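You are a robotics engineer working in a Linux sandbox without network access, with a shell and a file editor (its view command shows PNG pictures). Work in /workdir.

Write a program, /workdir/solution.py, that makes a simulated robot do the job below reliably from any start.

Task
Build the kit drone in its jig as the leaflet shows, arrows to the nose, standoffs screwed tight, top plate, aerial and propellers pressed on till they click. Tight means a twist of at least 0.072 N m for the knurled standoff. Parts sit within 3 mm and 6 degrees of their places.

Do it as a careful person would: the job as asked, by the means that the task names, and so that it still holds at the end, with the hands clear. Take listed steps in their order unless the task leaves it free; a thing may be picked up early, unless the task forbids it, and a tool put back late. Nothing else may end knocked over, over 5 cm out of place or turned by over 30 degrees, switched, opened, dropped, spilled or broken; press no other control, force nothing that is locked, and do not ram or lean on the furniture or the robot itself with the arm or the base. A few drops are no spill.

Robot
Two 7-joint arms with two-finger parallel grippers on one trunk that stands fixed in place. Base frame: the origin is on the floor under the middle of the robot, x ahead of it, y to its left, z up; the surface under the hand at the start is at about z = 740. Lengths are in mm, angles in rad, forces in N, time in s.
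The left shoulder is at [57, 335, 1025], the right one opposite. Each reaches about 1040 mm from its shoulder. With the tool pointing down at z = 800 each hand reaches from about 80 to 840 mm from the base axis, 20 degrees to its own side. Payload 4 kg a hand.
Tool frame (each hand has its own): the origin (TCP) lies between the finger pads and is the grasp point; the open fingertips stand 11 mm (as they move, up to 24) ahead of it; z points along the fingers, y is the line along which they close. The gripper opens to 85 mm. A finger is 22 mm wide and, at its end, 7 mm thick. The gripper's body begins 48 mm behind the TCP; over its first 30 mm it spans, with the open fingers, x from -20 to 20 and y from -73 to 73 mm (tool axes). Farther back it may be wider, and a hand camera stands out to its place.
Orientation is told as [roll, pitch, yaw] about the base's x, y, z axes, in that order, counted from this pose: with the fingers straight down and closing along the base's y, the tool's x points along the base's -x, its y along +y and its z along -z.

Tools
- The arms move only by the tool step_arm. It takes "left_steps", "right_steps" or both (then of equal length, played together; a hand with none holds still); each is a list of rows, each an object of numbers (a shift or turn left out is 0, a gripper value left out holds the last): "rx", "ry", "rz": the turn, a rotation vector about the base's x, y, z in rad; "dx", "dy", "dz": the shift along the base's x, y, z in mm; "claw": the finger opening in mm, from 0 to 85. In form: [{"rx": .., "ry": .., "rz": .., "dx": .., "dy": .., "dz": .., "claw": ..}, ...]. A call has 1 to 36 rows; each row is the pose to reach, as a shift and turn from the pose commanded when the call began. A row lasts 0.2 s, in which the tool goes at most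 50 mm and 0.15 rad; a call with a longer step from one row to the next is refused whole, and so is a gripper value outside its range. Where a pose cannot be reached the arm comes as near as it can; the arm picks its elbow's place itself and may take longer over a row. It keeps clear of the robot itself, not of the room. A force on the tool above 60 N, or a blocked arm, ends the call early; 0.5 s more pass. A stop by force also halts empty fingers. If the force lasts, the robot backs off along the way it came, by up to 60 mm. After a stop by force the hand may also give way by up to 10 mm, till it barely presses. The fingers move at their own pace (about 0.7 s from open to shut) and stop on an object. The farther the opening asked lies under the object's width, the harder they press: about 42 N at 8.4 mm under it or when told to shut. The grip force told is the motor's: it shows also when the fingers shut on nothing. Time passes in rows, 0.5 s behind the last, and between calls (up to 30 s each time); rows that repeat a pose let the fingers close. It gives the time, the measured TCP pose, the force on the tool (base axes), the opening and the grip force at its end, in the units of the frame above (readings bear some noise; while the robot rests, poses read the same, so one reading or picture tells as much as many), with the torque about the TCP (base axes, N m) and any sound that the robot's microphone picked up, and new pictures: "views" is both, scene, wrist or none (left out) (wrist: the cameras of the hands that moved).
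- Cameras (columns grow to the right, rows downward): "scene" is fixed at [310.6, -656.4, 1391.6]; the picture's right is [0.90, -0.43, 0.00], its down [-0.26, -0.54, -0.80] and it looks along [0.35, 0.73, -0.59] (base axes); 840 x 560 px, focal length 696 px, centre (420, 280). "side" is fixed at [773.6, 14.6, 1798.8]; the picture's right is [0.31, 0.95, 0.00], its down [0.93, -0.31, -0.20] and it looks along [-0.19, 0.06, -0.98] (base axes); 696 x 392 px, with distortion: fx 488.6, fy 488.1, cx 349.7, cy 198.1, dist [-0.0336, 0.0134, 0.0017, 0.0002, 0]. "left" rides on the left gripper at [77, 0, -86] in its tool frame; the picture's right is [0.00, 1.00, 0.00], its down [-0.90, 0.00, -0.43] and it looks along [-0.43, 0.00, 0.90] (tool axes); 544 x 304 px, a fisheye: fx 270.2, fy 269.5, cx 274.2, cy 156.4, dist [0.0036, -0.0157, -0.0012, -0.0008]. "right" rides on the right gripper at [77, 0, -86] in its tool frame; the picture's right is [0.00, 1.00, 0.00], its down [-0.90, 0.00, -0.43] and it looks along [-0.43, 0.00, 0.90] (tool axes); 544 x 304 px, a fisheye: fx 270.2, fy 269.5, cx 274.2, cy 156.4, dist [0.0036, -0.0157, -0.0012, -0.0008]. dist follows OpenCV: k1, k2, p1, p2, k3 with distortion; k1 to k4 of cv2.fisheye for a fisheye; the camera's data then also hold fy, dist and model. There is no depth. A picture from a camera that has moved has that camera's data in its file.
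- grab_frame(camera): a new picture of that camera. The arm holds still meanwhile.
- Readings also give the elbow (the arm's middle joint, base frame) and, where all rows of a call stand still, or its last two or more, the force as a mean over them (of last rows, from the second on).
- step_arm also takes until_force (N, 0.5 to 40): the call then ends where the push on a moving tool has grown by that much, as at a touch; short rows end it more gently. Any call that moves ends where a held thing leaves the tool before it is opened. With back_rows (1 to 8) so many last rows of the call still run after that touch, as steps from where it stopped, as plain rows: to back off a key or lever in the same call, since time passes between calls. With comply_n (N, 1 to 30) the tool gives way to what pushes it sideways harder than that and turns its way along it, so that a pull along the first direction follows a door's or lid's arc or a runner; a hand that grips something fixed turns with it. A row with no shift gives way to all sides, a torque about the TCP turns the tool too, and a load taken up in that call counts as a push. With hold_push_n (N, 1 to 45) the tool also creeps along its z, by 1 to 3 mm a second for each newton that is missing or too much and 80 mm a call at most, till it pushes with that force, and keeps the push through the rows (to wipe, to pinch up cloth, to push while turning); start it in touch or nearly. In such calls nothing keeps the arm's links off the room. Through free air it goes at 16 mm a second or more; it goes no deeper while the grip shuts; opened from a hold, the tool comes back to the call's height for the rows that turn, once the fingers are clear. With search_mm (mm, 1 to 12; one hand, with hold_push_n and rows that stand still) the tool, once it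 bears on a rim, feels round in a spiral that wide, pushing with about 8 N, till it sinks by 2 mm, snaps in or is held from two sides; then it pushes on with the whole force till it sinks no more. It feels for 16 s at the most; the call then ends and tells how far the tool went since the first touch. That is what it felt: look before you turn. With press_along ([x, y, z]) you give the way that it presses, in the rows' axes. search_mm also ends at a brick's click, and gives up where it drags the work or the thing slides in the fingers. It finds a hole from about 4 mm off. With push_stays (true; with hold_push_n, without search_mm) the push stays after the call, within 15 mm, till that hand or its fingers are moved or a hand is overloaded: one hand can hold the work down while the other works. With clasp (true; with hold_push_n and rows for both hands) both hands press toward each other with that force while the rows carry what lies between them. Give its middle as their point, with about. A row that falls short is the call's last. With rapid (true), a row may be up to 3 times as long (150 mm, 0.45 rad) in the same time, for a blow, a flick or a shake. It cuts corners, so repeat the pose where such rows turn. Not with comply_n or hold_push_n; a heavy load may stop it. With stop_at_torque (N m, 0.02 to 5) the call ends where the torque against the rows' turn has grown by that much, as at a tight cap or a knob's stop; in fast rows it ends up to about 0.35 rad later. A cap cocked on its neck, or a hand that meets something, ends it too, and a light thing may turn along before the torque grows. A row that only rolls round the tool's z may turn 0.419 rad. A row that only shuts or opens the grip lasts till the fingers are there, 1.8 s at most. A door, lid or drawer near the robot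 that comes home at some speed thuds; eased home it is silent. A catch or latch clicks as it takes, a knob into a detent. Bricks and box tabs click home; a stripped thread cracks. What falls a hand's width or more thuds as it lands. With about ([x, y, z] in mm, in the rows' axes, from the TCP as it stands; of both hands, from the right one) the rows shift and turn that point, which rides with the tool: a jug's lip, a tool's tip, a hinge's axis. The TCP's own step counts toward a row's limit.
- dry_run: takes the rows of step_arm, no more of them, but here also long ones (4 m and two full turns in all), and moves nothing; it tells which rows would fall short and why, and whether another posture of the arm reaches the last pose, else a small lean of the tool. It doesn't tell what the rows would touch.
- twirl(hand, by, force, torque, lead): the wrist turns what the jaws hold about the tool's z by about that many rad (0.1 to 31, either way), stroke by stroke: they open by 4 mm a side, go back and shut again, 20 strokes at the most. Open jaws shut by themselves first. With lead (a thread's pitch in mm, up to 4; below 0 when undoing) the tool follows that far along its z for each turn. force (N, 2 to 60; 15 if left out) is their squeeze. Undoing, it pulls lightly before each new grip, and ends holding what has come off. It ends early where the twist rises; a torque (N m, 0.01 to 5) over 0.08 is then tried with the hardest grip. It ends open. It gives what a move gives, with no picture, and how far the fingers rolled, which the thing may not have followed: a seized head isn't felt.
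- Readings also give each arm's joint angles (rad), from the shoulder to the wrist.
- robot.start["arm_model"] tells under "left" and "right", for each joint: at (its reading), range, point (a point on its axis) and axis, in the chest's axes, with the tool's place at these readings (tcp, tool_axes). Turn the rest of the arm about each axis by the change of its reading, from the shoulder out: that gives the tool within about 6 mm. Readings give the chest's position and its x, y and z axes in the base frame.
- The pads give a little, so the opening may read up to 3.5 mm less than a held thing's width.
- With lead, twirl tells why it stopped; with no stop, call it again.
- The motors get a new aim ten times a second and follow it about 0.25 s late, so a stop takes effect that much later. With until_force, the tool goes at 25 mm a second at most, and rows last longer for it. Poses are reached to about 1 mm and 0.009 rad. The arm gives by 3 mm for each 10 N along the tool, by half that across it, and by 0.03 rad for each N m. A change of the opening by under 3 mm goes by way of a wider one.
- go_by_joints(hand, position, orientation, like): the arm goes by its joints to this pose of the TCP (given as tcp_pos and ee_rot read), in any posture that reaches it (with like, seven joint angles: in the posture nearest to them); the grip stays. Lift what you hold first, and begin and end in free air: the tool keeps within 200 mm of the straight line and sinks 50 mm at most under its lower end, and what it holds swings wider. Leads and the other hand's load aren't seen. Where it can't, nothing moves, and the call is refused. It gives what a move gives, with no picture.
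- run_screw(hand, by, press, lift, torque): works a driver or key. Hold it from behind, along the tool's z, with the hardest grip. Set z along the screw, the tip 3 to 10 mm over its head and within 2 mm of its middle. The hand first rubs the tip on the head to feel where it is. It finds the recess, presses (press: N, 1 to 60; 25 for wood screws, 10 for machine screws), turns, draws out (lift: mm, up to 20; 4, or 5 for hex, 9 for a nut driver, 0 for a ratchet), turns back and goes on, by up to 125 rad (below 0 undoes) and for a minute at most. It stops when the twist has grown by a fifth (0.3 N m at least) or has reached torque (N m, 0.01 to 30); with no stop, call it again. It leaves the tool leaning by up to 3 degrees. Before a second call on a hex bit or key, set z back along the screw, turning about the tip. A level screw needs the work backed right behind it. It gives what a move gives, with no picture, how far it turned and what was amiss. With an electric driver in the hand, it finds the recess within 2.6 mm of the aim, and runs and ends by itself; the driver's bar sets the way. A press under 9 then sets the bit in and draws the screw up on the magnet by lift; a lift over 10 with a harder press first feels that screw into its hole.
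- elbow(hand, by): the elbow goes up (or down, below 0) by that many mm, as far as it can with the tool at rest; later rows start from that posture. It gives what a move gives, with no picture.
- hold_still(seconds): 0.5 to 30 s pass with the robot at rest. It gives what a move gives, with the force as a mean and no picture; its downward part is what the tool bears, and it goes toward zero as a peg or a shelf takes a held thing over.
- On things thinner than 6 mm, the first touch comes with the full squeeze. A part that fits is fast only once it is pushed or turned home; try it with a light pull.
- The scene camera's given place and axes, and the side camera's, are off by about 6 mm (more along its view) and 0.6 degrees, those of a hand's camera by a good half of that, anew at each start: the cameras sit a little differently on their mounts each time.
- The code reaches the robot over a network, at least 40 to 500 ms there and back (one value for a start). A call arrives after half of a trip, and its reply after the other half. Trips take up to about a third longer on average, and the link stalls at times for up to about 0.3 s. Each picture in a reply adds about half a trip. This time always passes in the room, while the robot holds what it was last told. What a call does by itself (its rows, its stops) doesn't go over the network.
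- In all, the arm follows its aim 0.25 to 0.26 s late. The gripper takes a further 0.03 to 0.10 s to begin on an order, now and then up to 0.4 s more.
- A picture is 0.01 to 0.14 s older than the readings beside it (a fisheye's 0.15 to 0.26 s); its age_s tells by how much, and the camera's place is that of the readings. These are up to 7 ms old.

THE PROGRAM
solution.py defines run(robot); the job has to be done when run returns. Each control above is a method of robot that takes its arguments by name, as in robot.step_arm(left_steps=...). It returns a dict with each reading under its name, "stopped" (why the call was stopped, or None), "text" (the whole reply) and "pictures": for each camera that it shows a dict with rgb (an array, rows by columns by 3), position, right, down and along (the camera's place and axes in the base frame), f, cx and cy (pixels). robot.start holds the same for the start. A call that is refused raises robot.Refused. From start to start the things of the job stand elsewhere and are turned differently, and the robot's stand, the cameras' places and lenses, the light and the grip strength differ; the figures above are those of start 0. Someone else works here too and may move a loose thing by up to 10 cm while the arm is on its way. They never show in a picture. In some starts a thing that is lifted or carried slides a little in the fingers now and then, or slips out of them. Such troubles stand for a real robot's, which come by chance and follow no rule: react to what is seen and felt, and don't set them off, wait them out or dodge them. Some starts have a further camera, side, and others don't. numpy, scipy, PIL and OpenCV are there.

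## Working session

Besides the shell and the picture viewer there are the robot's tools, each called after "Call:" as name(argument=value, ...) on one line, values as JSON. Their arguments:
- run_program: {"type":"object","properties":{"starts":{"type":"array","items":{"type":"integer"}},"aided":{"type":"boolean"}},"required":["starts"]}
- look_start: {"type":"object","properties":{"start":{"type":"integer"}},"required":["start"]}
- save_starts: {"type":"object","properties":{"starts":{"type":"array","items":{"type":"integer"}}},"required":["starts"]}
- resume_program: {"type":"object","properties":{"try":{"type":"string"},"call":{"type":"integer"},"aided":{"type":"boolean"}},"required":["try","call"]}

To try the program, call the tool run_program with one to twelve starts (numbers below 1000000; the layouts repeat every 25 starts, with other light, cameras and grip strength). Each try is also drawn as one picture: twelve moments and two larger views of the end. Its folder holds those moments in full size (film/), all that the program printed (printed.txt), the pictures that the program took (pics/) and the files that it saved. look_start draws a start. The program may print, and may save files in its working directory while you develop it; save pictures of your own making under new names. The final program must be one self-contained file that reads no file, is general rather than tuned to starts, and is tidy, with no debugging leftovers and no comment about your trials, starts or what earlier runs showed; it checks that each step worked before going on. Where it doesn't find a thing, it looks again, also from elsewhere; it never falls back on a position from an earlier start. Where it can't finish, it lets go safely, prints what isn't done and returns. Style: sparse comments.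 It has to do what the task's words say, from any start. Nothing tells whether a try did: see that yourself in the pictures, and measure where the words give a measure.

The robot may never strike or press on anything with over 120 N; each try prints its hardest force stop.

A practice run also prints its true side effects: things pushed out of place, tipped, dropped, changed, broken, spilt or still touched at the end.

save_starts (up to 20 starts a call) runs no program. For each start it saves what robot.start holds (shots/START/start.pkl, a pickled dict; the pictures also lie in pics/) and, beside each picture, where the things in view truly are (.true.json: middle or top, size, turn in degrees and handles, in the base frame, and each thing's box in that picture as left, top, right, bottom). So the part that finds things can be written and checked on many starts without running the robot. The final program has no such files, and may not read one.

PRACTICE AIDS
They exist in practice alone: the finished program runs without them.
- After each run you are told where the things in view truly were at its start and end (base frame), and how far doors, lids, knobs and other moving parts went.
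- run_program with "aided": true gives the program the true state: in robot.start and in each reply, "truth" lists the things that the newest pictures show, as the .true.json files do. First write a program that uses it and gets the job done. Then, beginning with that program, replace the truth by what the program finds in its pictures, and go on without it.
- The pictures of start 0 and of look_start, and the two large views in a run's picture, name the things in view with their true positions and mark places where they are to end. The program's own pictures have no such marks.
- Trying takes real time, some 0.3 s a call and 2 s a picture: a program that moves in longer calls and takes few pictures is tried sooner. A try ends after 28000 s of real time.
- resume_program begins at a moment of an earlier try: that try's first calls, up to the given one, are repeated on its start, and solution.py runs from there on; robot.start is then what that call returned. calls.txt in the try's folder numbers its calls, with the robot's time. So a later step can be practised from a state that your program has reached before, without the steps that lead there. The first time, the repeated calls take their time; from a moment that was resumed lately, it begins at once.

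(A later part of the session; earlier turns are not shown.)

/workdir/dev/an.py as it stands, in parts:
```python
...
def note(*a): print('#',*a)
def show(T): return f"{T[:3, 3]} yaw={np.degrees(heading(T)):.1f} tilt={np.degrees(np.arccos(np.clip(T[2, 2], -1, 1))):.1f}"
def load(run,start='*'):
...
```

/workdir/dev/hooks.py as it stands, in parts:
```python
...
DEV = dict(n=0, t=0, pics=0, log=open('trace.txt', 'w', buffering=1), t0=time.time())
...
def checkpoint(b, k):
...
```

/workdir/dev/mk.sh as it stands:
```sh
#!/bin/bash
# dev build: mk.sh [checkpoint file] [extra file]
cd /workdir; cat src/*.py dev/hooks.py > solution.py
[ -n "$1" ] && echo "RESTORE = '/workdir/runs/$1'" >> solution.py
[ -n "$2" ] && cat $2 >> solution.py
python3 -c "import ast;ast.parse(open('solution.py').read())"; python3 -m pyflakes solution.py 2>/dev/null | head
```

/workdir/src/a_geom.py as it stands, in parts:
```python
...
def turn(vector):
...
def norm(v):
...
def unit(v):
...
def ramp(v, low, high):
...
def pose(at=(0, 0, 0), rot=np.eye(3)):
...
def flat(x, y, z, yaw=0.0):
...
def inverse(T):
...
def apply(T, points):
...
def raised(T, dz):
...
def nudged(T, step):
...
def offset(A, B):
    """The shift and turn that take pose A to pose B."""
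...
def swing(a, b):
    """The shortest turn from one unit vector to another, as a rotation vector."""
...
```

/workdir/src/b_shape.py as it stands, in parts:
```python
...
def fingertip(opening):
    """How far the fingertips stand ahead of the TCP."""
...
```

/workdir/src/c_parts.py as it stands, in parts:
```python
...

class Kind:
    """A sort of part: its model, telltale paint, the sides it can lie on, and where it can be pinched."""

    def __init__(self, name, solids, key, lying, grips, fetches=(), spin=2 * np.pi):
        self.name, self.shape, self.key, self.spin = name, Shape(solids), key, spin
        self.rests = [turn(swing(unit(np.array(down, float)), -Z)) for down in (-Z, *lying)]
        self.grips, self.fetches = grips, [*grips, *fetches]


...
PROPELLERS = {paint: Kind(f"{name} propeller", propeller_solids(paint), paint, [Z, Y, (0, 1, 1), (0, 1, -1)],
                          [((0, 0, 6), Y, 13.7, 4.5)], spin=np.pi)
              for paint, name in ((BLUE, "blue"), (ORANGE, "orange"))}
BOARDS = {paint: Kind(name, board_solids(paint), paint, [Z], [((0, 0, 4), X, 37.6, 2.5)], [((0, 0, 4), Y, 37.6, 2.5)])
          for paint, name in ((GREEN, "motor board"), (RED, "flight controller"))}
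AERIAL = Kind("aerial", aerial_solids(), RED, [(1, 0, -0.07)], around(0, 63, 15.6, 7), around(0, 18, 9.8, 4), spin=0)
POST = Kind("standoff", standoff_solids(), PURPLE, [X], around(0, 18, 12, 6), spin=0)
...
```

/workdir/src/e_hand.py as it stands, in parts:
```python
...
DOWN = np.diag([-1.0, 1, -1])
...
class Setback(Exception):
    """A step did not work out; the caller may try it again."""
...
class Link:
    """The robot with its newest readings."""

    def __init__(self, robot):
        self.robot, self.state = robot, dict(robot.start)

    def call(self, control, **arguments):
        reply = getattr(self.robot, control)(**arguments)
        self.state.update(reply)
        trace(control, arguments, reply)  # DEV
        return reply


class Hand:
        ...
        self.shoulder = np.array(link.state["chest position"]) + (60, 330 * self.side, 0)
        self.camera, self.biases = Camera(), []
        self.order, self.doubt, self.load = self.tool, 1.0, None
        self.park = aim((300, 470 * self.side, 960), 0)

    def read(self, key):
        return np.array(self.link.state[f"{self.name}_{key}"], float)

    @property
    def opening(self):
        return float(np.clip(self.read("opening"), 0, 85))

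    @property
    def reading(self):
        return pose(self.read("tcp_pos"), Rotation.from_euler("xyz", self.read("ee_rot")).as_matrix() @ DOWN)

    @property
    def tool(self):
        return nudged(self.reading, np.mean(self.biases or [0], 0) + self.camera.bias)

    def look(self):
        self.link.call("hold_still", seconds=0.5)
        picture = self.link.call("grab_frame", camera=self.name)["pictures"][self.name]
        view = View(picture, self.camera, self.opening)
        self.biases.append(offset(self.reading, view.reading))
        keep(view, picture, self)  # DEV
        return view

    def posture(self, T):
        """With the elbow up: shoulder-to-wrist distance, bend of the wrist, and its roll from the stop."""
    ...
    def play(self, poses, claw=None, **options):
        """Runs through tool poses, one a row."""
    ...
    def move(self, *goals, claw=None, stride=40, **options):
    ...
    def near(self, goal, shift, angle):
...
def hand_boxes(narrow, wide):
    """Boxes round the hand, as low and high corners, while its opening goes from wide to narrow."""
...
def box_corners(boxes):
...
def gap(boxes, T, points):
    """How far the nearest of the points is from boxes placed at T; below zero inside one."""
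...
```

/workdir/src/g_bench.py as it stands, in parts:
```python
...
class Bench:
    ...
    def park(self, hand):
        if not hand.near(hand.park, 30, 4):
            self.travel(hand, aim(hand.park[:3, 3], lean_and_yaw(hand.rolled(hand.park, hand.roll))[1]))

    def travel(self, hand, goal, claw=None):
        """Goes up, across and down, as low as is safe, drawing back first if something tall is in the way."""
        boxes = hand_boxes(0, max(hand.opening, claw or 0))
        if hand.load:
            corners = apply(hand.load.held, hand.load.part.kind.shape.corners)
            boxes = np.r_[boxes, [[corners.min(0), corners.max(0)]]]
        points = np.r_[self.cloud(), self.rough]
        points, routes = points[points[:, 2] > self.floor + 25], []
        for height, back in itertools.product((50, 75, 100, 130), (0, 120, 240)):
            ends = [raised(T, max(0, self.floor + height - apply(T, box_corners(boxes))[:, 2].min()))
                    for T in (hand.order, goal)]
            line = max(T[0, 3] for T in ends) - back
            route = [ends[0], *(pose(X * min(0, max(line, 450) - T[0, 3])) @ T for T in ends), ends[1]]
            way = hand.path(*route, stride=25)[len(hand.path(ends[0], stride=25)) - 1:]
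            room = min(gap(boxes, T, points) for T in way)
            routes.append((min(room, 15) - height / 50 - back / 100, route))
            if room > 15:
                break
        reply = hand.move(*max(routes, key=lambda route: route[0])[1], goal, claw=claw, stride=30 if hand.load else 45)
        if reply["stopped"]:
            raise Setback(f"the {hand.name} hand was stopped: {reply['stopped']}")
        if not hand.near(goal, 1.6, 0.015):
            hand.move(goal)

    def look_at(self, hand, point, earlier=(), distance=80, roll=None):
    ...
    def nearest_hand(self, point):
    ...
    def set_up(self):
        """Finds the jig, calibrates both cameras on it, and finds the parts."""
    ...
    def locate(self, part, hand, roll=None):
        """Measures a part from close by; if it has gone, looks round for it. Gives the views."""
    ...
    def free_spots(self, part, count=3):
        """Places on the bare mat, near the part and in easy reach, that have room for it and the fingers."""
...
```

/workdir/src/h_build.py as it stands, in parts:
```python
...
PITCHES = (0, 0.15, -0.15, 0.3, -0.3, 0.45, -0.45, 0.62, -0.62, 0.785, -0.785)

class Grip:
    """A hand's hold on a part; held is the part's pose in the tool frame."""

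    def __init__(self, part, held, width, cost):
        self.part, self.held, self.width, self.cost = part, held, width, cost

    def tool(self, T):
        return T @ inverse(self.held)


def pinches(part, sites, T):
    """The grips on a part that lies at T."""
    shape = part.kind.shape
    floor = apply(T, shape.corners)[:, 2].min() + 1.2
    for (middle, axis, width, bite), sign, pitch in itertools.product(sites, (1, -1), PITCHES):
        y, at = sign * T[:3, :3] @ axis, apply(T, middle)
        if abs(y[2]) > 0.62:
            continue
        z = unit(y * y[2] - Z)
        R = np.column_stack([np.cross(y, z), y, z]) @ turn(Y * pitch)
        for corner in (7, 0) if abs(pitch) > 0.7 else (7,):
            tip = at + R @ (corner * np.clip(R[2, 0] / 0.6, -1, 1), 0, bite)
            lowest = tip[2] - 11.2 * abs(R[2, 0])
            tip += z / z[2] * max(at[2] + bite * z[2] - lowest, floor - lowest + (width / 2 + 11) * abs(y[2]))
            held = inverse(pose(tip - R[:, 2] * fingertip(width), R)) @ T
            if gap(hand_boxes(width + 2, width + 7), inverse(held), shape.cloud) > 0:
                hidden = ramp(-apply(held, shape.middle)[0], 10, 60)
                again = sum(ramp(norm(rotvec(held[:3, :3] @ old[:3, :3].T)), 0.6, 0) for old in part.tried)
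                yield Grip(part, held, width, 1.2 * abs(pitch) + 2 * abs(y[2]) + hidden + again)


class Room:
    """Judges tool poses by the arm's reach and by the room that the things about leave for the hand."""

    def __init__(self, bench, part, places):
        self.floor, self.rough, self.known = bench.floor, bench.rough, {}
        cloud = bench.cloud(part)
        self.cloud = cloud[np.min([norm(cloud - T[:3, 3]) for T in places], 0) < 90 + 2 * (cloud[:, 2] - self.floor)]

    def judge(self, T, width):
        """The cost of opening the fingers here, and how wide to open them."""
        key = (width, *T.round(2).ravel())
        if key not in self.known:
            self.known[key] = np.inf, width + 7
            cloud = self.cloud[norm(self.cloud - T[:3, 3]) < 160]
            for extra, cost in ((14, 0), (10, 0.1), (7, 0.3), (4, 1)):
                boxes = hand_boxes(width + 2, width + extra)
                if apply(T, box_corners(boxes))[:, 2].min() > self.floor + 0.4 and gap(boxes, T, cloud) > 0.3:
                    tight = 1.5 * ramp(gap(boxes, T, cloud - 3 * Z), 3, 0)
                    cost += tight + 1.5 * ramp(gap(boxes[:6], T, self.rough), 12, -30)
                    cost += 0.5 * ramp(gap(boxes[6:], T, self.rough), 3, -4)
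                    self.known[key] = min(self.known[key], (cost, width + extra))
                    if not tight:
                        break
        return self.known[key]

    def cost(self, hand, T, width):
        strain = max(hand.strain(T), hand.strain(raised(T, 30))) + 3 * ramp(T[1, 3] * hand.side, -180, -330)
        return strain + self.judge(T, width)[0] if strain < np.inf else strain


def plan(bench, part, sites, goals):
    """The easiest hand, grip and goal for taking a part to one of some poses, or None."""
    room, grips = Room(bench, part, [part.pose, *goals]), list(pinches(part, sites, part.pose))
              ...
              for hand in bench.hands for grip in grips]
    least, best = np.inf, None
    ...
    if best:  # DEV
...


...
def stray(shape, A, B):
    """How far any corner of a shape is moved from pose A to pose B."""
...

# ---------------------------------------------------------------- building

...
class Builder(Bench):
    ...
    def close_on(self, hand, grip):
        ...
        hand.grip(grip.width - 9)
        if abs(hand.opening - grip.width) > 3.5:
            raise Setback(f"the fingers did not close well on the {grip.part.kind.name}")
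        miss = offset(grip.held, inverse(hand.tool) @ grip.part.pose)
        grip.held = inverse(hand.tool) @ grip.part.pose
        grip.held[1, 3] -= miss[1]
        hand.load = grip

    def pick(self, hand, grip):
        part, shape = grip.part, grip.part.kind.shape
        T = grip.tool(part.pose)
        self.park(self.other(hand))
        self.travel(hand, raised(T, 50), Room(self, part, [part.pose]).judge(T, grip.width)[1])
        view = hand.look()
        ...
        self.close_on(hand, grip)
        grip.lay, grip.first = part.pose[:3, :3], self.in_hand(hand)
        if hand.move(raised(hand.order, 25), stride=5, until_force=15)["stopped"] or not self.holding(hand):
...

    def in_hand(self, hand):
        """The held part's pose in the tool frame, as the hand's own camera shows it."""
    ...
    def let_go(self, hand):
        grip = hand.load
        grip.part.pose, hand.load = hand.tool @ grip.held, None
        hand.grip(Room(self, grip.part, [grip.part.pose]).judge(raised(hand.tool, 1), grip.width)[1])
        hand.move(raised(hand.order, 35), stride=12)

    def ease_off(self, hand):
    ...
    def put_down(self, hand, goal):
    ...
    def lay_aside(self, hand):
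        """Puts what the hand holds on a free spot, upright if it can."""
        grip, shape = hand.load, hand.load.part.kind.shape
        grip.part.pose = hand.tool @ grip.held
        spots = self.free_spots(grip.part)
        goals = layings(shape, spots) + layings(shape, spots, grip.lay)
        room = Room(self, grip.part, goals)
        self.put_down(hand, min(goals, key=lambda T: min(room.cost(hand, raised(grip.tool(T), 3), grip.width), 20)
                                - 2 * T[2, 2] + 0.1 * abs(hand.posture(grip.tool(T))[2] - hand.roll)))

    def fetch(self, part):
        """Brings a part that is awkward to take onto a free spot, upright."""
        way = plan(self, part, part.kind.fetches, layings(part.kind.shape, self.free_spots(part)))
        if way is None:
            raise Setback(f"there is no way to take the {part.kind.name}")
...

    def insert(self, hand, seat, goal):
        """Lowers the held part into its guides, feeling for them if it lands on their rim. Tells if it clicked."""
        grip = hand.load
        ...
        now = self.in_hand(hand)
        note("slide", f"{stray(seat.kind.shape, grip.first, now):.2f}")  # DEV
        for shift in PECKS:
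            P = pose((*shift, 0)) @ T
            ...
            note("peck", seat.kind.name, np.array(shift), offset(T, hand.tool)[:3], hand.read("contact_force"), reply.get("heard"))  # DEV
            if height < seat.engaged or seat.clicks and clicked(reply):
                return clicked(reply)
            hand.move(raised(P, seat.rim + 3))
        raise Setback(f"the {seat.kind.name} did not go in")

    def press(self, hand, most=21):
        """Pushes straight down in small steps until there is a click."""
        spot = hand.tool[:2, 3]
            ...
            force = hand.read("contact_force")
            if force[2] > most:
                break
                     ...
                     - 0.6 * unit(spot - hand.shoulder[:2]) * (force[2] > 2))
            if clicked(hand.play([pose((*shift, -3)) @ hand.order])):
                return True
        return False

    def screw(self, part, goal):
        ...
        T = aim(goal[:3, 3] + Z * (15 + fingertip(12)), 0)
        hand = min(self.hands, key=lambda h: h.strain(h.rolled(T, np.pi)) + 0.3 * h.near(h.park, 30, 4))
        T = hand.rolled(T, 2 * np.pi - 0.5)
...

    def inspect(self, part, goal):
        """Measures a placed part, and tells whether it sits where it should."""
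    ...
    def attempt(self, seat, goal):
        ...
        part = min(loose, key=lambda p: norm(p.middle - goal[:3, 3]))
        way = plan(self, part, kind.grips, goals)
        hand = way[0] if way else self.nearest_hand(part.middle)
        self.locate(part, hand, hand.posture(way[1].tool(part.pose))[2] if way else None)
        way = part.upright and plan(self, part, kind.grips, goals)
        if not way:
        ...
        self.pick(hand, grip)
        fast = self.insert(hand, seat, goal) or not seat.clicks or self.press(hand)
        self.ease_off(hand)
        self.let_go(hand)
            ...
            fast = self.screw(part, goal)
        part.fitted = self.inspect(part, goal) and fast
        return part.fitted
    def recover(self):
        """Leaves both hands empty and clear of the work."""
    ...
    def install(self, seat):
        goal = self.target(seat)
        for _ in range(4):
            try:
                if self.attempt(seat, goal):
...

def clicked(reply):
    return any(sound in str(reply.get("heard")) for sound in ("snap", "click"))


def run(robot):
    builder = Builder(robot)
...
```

View /workdir/tmp/a.png

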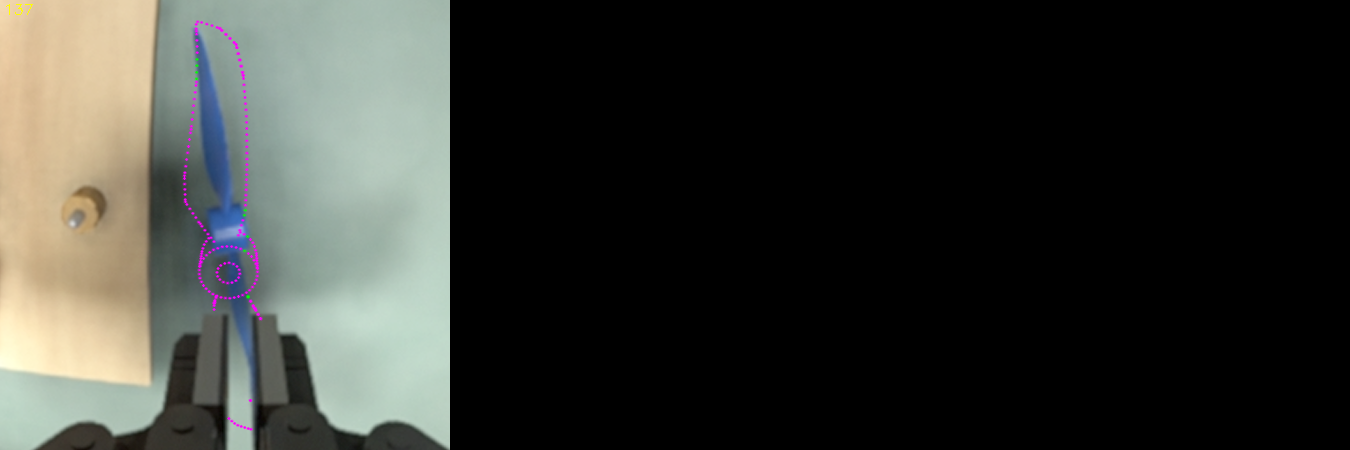

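```bash
cd /workdir && python3 - <<'E'
p='src/c_parts.py';s=open(p).read()
s=s.replace('''class Kind:''','''def blade_sites(side):
    return [((s * x, s * side * y, 5.2), unit(np.array([0, -0.36 * s * side, 1])), 0, 5)
            for x, y in ((26, 0.7), (35, 2.3), (44, 3.7)) for s in (1, -1)]


class Kind:''')
s=s.replace('''[((0, 0, 6), Y, 13.7, 4.5)], spin=np.pi)''','''[((0, 0, 6), Y, 13.7, 4.5)], blade_sites(1 if paint == BLUE else -1), np.pi)''')
s=s.replace("[((0, 0, 4), Y, 37.6, 2.5)])","\n                      [((0, 0, 4), Y, 37.6, 2.5), *(((*at[:2], 4), Z, 8, 5) for at in np.r_[[X, Y, -X, -Y]] * 14)])").replace("2.5)], \n","2.5)],\n")
open(p,'w').write(s)

p='src/e_hand.py';s=open(p).read()
s=s.replace("self.robot, self.state = robot, dict(robot.start)","self.robot, self.state, self.clicks = robot, dict(robot.start), 0")
s=s.replace("        self.state.update(reply)\n","        self.state.update(reply)\n        self.clicks += any(sound in str(reply.get(\"heard\")) for sound in (\"snap\", \"click\"))\n")
s=s.replace('"""The robot with its newest readings."""','"""The robot with its newest readings and a count of the clicks heard."""')
open(p,'w').write(s)

p='src/h_build.py';s=open(p).read()
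a=s.index('class Grip');b=s.index('class Room')
s=s[:a]+'''class Grip:
    """A hold on a part: where the tool takes it, its pose in the tool frame, its width, and the room it needs."""

    def __init__(self, part, take, held, width, span, cost):
        self.part, self.take, self.held, self.width, self.span, self.cost = part, take, held, width, span, cost

    def tool(self, T):
        return T @ inverse(self.held)


def pinches(part, sites):
    """The grips on a part as it lies. A blade turns flat between the pads and rolls its propeller with it."""
    shape = part.kind.shape
    floor = apply(part.pose, shape.corners)[:, 2].min() + 1.2
    for (middle, axis, width, bite), sign, pitch in itertools.product(sites, (1, -1), PITCHES):
        T, span = part.pose, width
        y, at = sign * T[:3, :3] @ axis, apply(T, middle)
        if not width:
            across = unit(np.cross(T[:3, 0], Z))
            across *= np.sign(across @ y)
            T, y, span = pose(at, turn(swing(y, across))) @ pose(-at) @ T, across, round(3 + 13 * abs(y[2]))
        if abs(y[2]) > 0.62:
            continue
        z = unit(y * y[2] - Z)
        R = np.column_stack([np.cross(y, z), y, z]) @ turn(Y * pitch)
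        for corner in (7, 0) if abs(pitch) > 0.7 else (7,):
            tip = at + R @ (corner * np.clip(R[2, 0] / 0.6, -1, 1), 0, bite)
            lowest = tip[2] - 11.2 * abs(R[2, 0])
            tip += z / z[2] * max(at[2] + bite * z[2] - lowest, floor - lowest + (width / 2 + 11) * abs(y[2]))
            take = pose(tip - R[:, 2] * fingertip(width), R)
            if gap(hand_boxes(span + 2, span + 7), take, apply(part.pose, shape.cloud)) > -2 * (not width):
                held = inverse(take) @ T
                hidden = ramp(-apply(held, shape.middle)[0], 10, 60)
                again = sum(ramp(norm(offset(held, old) / [20, 20, 20, 1, 1, 1]), 0.6, 0) for old in part.tried)
                yield Grip(part, take, held, width, span, 1.2 * abs(pitch) + 2 * abs(y[2]) + hidden + 0.5 * again)


def laid(grip):
    """The pose in which a held part is left on the origin, as nearly upright as the hand can lean."""
    shape, lean = grip.part.kind.shape, swing(-Z, grip.held[:3, 2])
    tool = pose(rot=DOWN @ turn(-unit(lean) * min(norm(lean), 0.79)))
    T = tool @ grip.held
    low = min(apply(T, shape.corners)[:, 2].min(),
              apply(tool, box_corners(hand_boxes(grip.width + 2, grip.width + 7)))[:, 2].min() - 1)
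    return pose(-np.r_[apply(T, shape.middle)[:2], low]) @ T


def layings(grip, spots):
    T = laid(grip)
    return [flat(*spot, yaw) @ T for spot in spots for yaw in np.arange(12) * np.pi / 6]


'''+s[b:]
a=s.index('def plan(');b=s.index('# ---------------------------------------------------------------- building')
s=s[:a]+'''def plan(bench, grips, goals_for, most=np.inf):
    """The easiest hand, grip and goal, given the goals that each grip allows; None if all cost too much."""
    grips = list(grips)
    if not grips:
        return None
    room, best = Room(bench, grips[0].part), None
    starts = [(grip.cost + room.cost(hand, grip.take, grip.span) + 0.1 * hand.parked, hand, grip)
              for hand in bench.hands for grip in grips]
    for cost, hand, grip in sorted(starts, key=lambda start: start[0]):
        roll = hand.posture(grip.take)[2]
        cost += 0.03 * abs(roll - hand.roll)
        for goal in goals_for(grip) if cost < most else ():
            T = grip.tool(goal)
            total = cost + 0.03 * abs(hand.posture(T)[2] - roll)
            if total < most:
                total += room.cost(hand, T, grip.width)
                if total < most:
                    most, best = total, (hand, grip, goal)
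    if best:  # DEV
        note("plan", grip.part.kind.name, best[0].name, f"{most:.2f} {best[1].cost:.2f} w={best[1].width}")  # DEV
    return best


'''+s[b:]
s=s.replace('''    def __init__(self, bench, part, places):
        self.floor, self.rough, self.known = bench.floor, bench.rough, {}
        cloud = bench.cloud(part)
        self.cloud = cloud[np.min([norm(cloud - T[:3, 3]) for T in places], 0) < 90 + 2 * (cloud[:, 2] - self.floor)]
''','''    def __init__(self, bench, part):
        self.floor, self.cloud, self.rough, self.known = bench.floor, bench.cloud(part), bench.rough, {}
''')
s=s.replace('''        if abs(hand.opening - grip.width) > 3.5:
            raise Setback(f"the fingers did not close well on the {grip.part.kind.name}")
        miss = offset(grip.held, inverse(hand.tool) @ grip.part.pose)
        grip.held = inverse(hand.tool) @ grip.part.pose
        grip.held[1, 3] -= miss[1]
        hand.load = grip
''','''        if abs(hand.opening - grip.width) > 4:
            raise Setback(f"the fingers did not close well on the {grip.part.kind.name}")
        miss = offset(pose(), inverse(hand.tool) @ grip.take) * [1, 0, 1, 0, 1, 0]
        grip.held, hand.load = nudged(pose(), miss) @ grip.held, grip
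''')
s=s.replace('''        part, shape = grip.part, grip.part.kind.shape
        T = grip.tool(part.pose)
''','''        part, shape, T = grip.part, grip.part.kind.shape, grip.take
''').replace("Room(self, part, [part.pose]).judge(T, grip.width)","Room(self, part).judge(T, grip.span)")
s=s.replace("grip.lay, grip.first = part.pose[:3, :3], self.in_hand(hand)","grip.first = self.in_hand(hand)")
s=s.replace('''Room(self, grip.part, [grip.part.pose]).judge(raised(hand.tool, 1), grip.width)[1])
        hand.move(raised(hand.order, 35), stride=12)''','''Room(self, grip.part).judge(raised(hand.tool, 1), grip.width)[1])
        hand.move(hand.order @ pose(Z * -35), stride=9)''')
s=s.replace('''        grip, shape = hand.load, hand.load.part.kind.shape
        grip.part.pose = hand.tool @ grip.held
        spots = self.free_spots(grip.part)
        goals = layings(shape, spots) + layings(shape, spots, grip.lay)
        room = Room(self, grip.part, goals)
        self.put_down(hand, min(goals, key=lambda T: min(room.cost(hand, raised(grip.tool(T), 3), grip.width), 20)
                                - 2 * T[2, 2] + 0.1 * abs(hand.posture(grip.tool(T))[2] - hand.roll)))
''','''        grip = hand.load
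        grip.part.pose, room = hand.tool @ grip.held, Room(self, grip.part)
        self.put_down(hand, min(layings(grip, self.free_spots(grip.part)), key=lambda T: room.cost(
            hand, grip.tool(T), grip.width) + 0.1 * abs(hand.posture(grip.tool(T))[2] - hand.roll)))
''')
s=s.replace('''        way = plan(self, part, part.kind.fetches, layings(part.kind.shape, self.free_spots(part)))
''','''        grips, spots, middle = list(pinches(part, part.kind.fetches)), self.free_spots(part), part.kind.shape.middle
        for grip in grips:
            T = laid(grip)
            grip.cost += 4 * norm(swing(T[:3, 2], Z)) + abs(apply(T, middle)[2] - middle[2]) / 8
        way = plan(self, grips, lambda grip: layings(grip, spots))
''')
s=s.replace('''        note("slide", f"{stray(seat.kind.shape, grip.first, now):.2f}")  # DEV
''','')
s=s.replace('''            if height < seat.engaged or seat.clicks and clicked(reply):
                return clicked(reply)
''','''            if height < seat.engaged:
                return
''').replace(" Tells if it clicked.","")
s=s.replace('''    def press(self, hand, most=21):
        """Pushes straight down in small steps until there is a click."""''','''    def press(self, hand, clicks, most):
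        """Pushes straight down in small steps until one more click has been heard."""''')
s=s.replace("if force[2] > most:","if force[2] > most or self.link.clicks > clicks:")
s=s.replace('''            if clicked(hand.play([pose((*shift, -3)) @ hand.order])):
                return True
        return False
''','''            hand.play([pose((*shift, -3)) @ hand.order])
        return self.link.clicks > clicks
''')
s=s.replace("way = plan(self, part, kind.grips, goals)","way = plan(self, pinches(part, kind.grips), lambda _: goals, 3)")
s=s.replace("way = part.upright and plan(self, part, kind.grips, goals)","way = (part.upright or kind is AERIAL) and plan(self, pinches(part, kind.grips), lambda _: goals, 2.5 if kind is not AERIAL else np.inf)")
s=s.replace('''        fast = self.insert(hand, seat, goal) or not seat.clicks or self.press(hand)
''','''        clicks = self.link.clicks
        self.insert(hand, seat, goal)
        fast = seat.clicks and self.press(hand, clicks, 21)
''').replace("part.fitted = self.inspect(part, goal) and fast","part.fitted = (self.inspect(part, goal) and not seat.clicks and kind is not POST) or fast")
s=s.replace('''def clicked(reply):
    return any(sound in str(reply.get("heard")) for sound in ("snap", "click"))


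''','').replace("for _ in range(4):\n            try","for _ in range(8):\n            try").replace("h.near(h.park, 30, 4)","h.parked")
open(p,'w').write(s)
p='src/g_bench.py';s=open(p).read()
s=s.replace("hand.near(hand.park, 30, 4)","hand.parked")
s=s.replace("        if not hand.near(goal, 1.6, 0.015):\n            hand.move(goal)\n","")
open(p,'w').write(s)
p='src/e_hand.py';s=open(p).read()
s=s.replace("    def look(self):","    @property\n    def parked(self):\n        return self.near(self.park, 30, np.inf)\n\n    def look(self):")
open(p,'w').write(s)
E
cat > tmp/e20.py <<'E'

def run(robot):
    b=Builder(robot);b.set_up();checkpoint(b,0)
    for p in [p for p in b.parts if p.kind is PROPELLERS[BLUE]]:
        for k in range(4):
            try:
                b.locate(p,b.nearest_hand(p.middle));print(DEV['n'],show(p.pose))
                if p.upright and plan(b,pinches(p,p.kind.grips),lambda g:[p.pose],2.5): break
                b.fetch(p)
            except Setback as e: print(e);b.recover()
E
bash dev/mk.sh "" tmp/e20.py
```

```text
(no output)
```

Call:
run_program(starts=[103,105,109,122], aided=true)

```text
start 103: the program ran to its end; ended at 336 s after 147 calls; force stops 0; side effects: none; picture: runs/020_start103/film.png
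truly, at the start (base frame, mm): bottom plate middle [762.0, 11.0, 751.0], turned 11.0 degrees; motor arm middle [438.0, 51.0, 756.0], turned 87.0 degrees; motor arm middle [576.0, 205.0, 756.0], turned 68.0 degrees; motor arm middle [775.0, 179.0, 756.0], turned -157.0 degrees; motor arm middle [443.0, -173.0, 756.0], turned 16.0 degrees; motor board middle [648.0, 83.0, 744.0], turned -136.0 degrees; flight controller middle [566.0, 78.0, 744.0], turned 152.0 degrees; flight camera middle [501.0, 19.0, 749.0], turned -165.0 degrees; knurled standoff middle [694.0, -483.0, 756.0], turned -50.0 degrees; knurled standoff middle [818.0, -382.0, 756.0], turned -118.0 degrees; knurled standoff middle [720.0, -283.0, 756.0], turned 161.0 degrees; knurled standoff middle [828.0, -490.0, 756.0], turned 39.0 degrees; top plate middle [776.0, -220.0, 756.0], turned 0.0 degrees; plug-in aerial middle [771.0, -365.0, 784.0], turned -90.0 degrees; push-on propeller middle [565.0, -370.0, 761.0], turned -90.0 degrees; push-on propeller middle [512.0, -382.0, 753.0], turned -85.0 degrees
truly, at the end (base frame, mm): bottom plate middle [762.0, 11.0, 751.0], turned 11.0 degrees; motor arm middle [438.0, 51.0, 756.0], turned 87.0 degrees; motor arm middle [576.0, 205.0, 756.0], turned 68.0 degrees; motor arm middle [775.0, 179.0, 756.0], turned -157.0 degrees; motor arm middle [443.0, -173.0, 756.0], turned 16.0 degrees; motor board middle [648.0, 83.0, 744.0], turned -136.0 degrees; flight controller middle [566.0, 78.0, 744.0], turned 152.0 degrees; flight camera middle [501.0, 19.0, 749.0], turned -165.0 degrees; knurled standoff middle [694.0, -483.0, 756.0], turned -50.0 degrees; knurled standoff middle [818.0, -382.0, 756.0], turned -118.0 degrees; knurled standoff middle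 [720.0, -283.0, 756.0], turned 161.0 degrees; knurled standoff middle [828.0, -490.0, 756.0], turned 39.0 degrees; top plate middle [776.0, -220.0, 756.0], turned 0.0 degrees; plug-in aerial middle [771.0, -365.0, 784.0], turned -90.0 degrees; push-on propeller middle [565.0, -370.0, 761.0], turned -90.0 degrees; push-on propeller middle [359.0, -286.0, 745.0], turned 5.0 degrees
104 [ 661.9  -379.94  745.82] yaw=89.8 tilt=0.0
123 [365.19 -80.19 739.87] yaw=90.5 tilt=0.0
129 [ 516.55 -380.48  753.  ] yaw=100.3 tilt=88.2
147 [ 359.29 -285.4   739.82] yaw=4.2 tilt=0.0

start 105: the program ran to its end; ended at 269 s after 144 calls; force stops 0; side effects: none; picture: runs/020_start105/film.png
truly, at the start (base frame, mm): bottom plate middle [731.0, 61.0, 751.0], turned 0.0 degrees; motor arm middle [566.0, 130.0, 756.0], turned -94.0 degrees; motor arm middle [391.0, 65.0, 756.0], turned 178.0 degrees; motor arm middle [642.0, 162.0, 756.0], turned -109.0 degrees; motor arm middle [477.0, 200.0, 756.0], turned 46.0 degrees; motor board middle [748.0, 315.0, 744.0], turned -1.0 degrees; flight controller middle [766.0, 246.0, 744.0], turned -160.0 degrees; flight camera middle [665.0, 287.0, 749.0], turned 48.0 degrees; knurled standoff middle [343.0, -64.0, 756.0], turned -38.0 degrees; knurled standoff middle [402.0, -102.0, 756.0], turned -113.0 degrees; knurled standoff middle [648.0, -397.0, 756.0], turned 9.0 degrees; knurled standoff middle [428.0, -70.0, 756.0], turned -85.0 degrees; top plate middle [726.0, -120.0, 756.0], turned 0.0 degrees; plug-in aerial middle [721.0, -265.0, 784.0], turned -90.0 degrees; push-on propeller middle [515.0, -270.0, 761.0], turned -90.0 degrees; push-on propeller middle [435.0, -265.0, 745.0], turned -79.0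 degrees
truly, at the end (base frame, mm): bottom plate middle [731.0, 61.0, 751.0], turned 0.0 degrees; motor arm middle [566.0, 130.0, 756.0], turned -94.0 degrees; motor arm middle [391.0, 65.0, 756.0], turned 178.0 degrees; motor arm middle [642.0, 162.0, 756.0], turned -109.0 degrees; motor arm middle [477.0, 200.0, 756.0], turned 46.0 degrees; motor board middle [748.0, 315.0, 744.0], turned -1.0 degrees; flight controller middle [766.0, 246.0, 744.0], turned -160.0 degrees; flight camera middle [665.0, 287.0, 749.0], turned 48.0 degrees; knurled standoff middle [343.0, -64.0, 756.0], turned -38.0 degrees; knurled standoff middle [402.0, -102.0, 756.0], turned -113.0 degrees; knurled standoff middle [648.0, -397.0, 756.0], turned 9.0 degrees; knurled standoff middle [428.0, -70.0, 756.0], turned -85.0 degrees; top plate middle [726.0, -120.0, 756.0], turned 0.0 degrees; plug-in aerial middle [721.0, -265.0, 784.0], turned -90.0 degrees; push-on propeller middle [515.0, -270.0, 761.0], turned -90.0 degrees; push-on propeller middle [353.0, -201.0, 745.0], turned -135.0 degrees
102 [ 604.41 -282.8   746.05] yaw=95.4 tilt=0.0
108 [ 434.74 -265.27  750.02] yaw=-64.3 tilt=180.0
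126 [ 338.95 -188.47  748.03] yaw=50.9 tilt=95.5
144 [ 352.81 -201.39  739.96] yaw=44.8 tilt=0.0

start 109: the program ran to its end; ended at 291 s after 146 calls; force stops 0; side effects: none; picture: runs/020_start109/film.png
truly, at the start (base frame, mm): bottom plate middle [723.0, 86.0, 751.0], turned 8.0 degrees; motor arm middle [367.0, -29.0, 756.0], turned -18.0 degrees; motor arm middle [506.0, 224.0, 756.0], turned 110.0 degrees; motor arm middle [624.0, 204.0, 756.0], turned -102.0 degrees; motor arm middle [413.0, 217.0, 756.0], turned 75.0 degrees; motor board middle [467.0, 365.0, 744.0], turned -171.0 degrees; flight controller middle [650.0, 308.0, 744.0], turned -56.0 degrees; flight camera middle [534.0, 340.0, 749.0], turned 59.0 degrees; knurled standoff middle [573.0, 169.0, 756.0], turned -17.0 degrees; knurled standoff middle [758.0, -286.0, 756.0], turned -81.0 degrees; knurled standoff middle [404.0, -155.0, 756.0], turned 29.0 degrees; knurled standoff middle [384.0, -250.0, 756.0], turned -117.0 degrees; top plate middle [722.0, -67.0, 756.0], turned 6.0 degrees; plug-in aerial middle [721.0, -215.0, 784.0], turned -90.0 degrees; push-on propeller middle [515.0, -220.0, 761.0], turned -90.0 degrees; push-on propeller middle [464.0, -232.0, 754.0], turned -89.0 degrees
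truly, at the end (base frame, mm): bottom plate middle [723.0, 86.0, 751.0], turned 8.0 degrees; motor arm middle [367.0, -29.0, 756.0], turned -18.0 degrees; motor arm middle [506.0, 224.0, 756.0], turned 110.0 degrees; motor arm middle [624.0, 204.0, 756.0], turned -102.0 degrees; motor arm middle [413.0, 217.0, 756.0], turned 75.0 degrees; motor board middle [467.0, 365.0, 744.0], turned -171.0 degrees; flight controller middle [650.0, 308.0, 744.0], turned -56.0 degrees; flight camera middle [534.0, 340.0, 749.0], turned 59.0 degrees; knurled standoff middle [573.0, 169.0, 756.0], turned -17.0 degrees; knurled standoff middle [758.0, -286.0, 756.0], turned -81.0 degrees; knurled standoff middle [404.0, -155.0, 756.0], turned 29.0 degrees; knurled standoff middle [384.0, -250.0, 756.0], turned -117.0 degrees; top plate middle [722.0, -67.0, 756.0], turned 6.0 degrees; plug-in aerial middle [721.0, -215.0, 784.0], turned -90.0 degrees; push-on propeller middle [515.0, -220.0, 761.0], turned -90.0 degrees; push-on propeller middle [298.0, -174.0, 745.0], turned 4.0 degrees
102 [ 595.1  -209.2   750.35] yaw=-77.5 tilt=39.8
121 [334.19  90.25 740.04] yaw=64.8 tilt=0.0
128 [ 469.58 -232.31  753.54] yaw=88.1 tilt=96.2
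146 [ 298.11 -174.12  740.1 ] yaw=3.4 tilt=0.0

start 122: the program ran to its end; ended at 242 s after 127 calls; force stops 0; side effects: none; picture: runs/020_start122/film.png
truly, at the start (base frame, mm): bottom plate middle [715.0, 263.0, 751.0], turned 102.0 degrees; motor arm middle [392.0, 153.0, 756.0], turned 108.0 degrees; motor arm middle [697.0, 419.0, 756.0], turned -176.0 degrees; motor arm middle [803.0, 437.0, 756.0], turned 60.0 degrees; motor arm middle [428.0, 23.0, 756.0], turned 109.0 degrees; motor board middle [456.0, 209.0, 744.0], turned -180.0 degrees; flight controller middle [556.0, 223.0, 744.0], turned -58.0 degrees; flight camera middle [587.0, 420.0, 749.0], turned -110.0 degrees; knurled standoff middle [463.0, -62.0, 756.0], turned -85.0 degrees; knurled standoff middle [476.0, -244.0, 756.0], turned 43.0 degrees; knurled standoff middle [694.0, -61.0, 756.0], turned -46.0 degrees; knurled standoff middle [568.0, -63.0, 756.0], turned -93.0 degrees; top plate middle [776.0, -20.0, 756.0], turned 0.0 degrees; plug-in aerial middle [771.0, -165.0, 784.0], turned -90.0 degrees; push-on propeller middle [565.0, -170.0, 761.0], turned -90.0 degrees; push-on propeller middle [527.0, -170.0, 761.0], turned -90.0 degrees
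truly, at the end (base frame, mm): bottom plate middle [715.0, 263.0, 751.0], turned 102.0 degrees; motor arm middle [392.0, 153.0, 756.0], turned 108.0 degrees; motor arm middle [697.0, 419.0, 756.0], turned -176.0 degrees; motor arm middle [803.0, 437.0, 756.0], turned 60.0 degrees; motor arm middle [428.0, 23.0, 756.0], turned 109.0 degrees; motor board middle [456.0, 209.0, 744.0], turned -180.0 degrees; flight controller middle [556.0, 223.0, 744.0], turned -58.0 degrees; flight camera middle [587.0, 420.0, 749.0], turned -110.0 degrees; knurled standoff middle [463.0, -62.0, 756.0], turned -85.0 degrees; knurled standoff middle [476.0, -244.0, 756.0], turned 43.0 degrees; knurled standoff middle [694.0, -61.0, 756.0], turned -46.0 degrees; knurled standoff middle [568.0, -63.0, 756.0], turned -93.0 degrees; top plate middle [776.0, -20.0, 756.0], turned 0.0 degrees; plug-in aerial middle [771.0, -165.0, 784.0], turned -90.0 degrees; push-on propeller middle [565.0, -170.0, 761.0], turned -90.0 degrees; push-on propeller middle [527.0, -170.0, 761.0], turned -90.0 degrees
102 [ 526.49 -169.9   755.79] yaw=89.7 tilt=0.0
108 [ 656.39 -176.89  753.6 ] yaw=-95.6 tilt=96.4
127 [363.47 -97.09 739.8 ] yaw=56.3 tilt=0.0
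```

```bash
cd /workdir && python3 - <<'E'
p='src/h_build.py';s=open(p).read()
s=s.replace('''        hand.move(hand.order @ pose(Z * -35), stride=9)''','''        for _ in range(3 * (abs(hand.tool[2, 1]) > 0.3)):
            hand.move(hand.order @ pose(Z * -5))
            hand.grip(hand.opening + 9)
        hand.move(hand.order @ pose(Z * -35), stride=9)''')
open(p,'w').write(s)
E
bash dev/mk.sh
```

```text
(no output)
```

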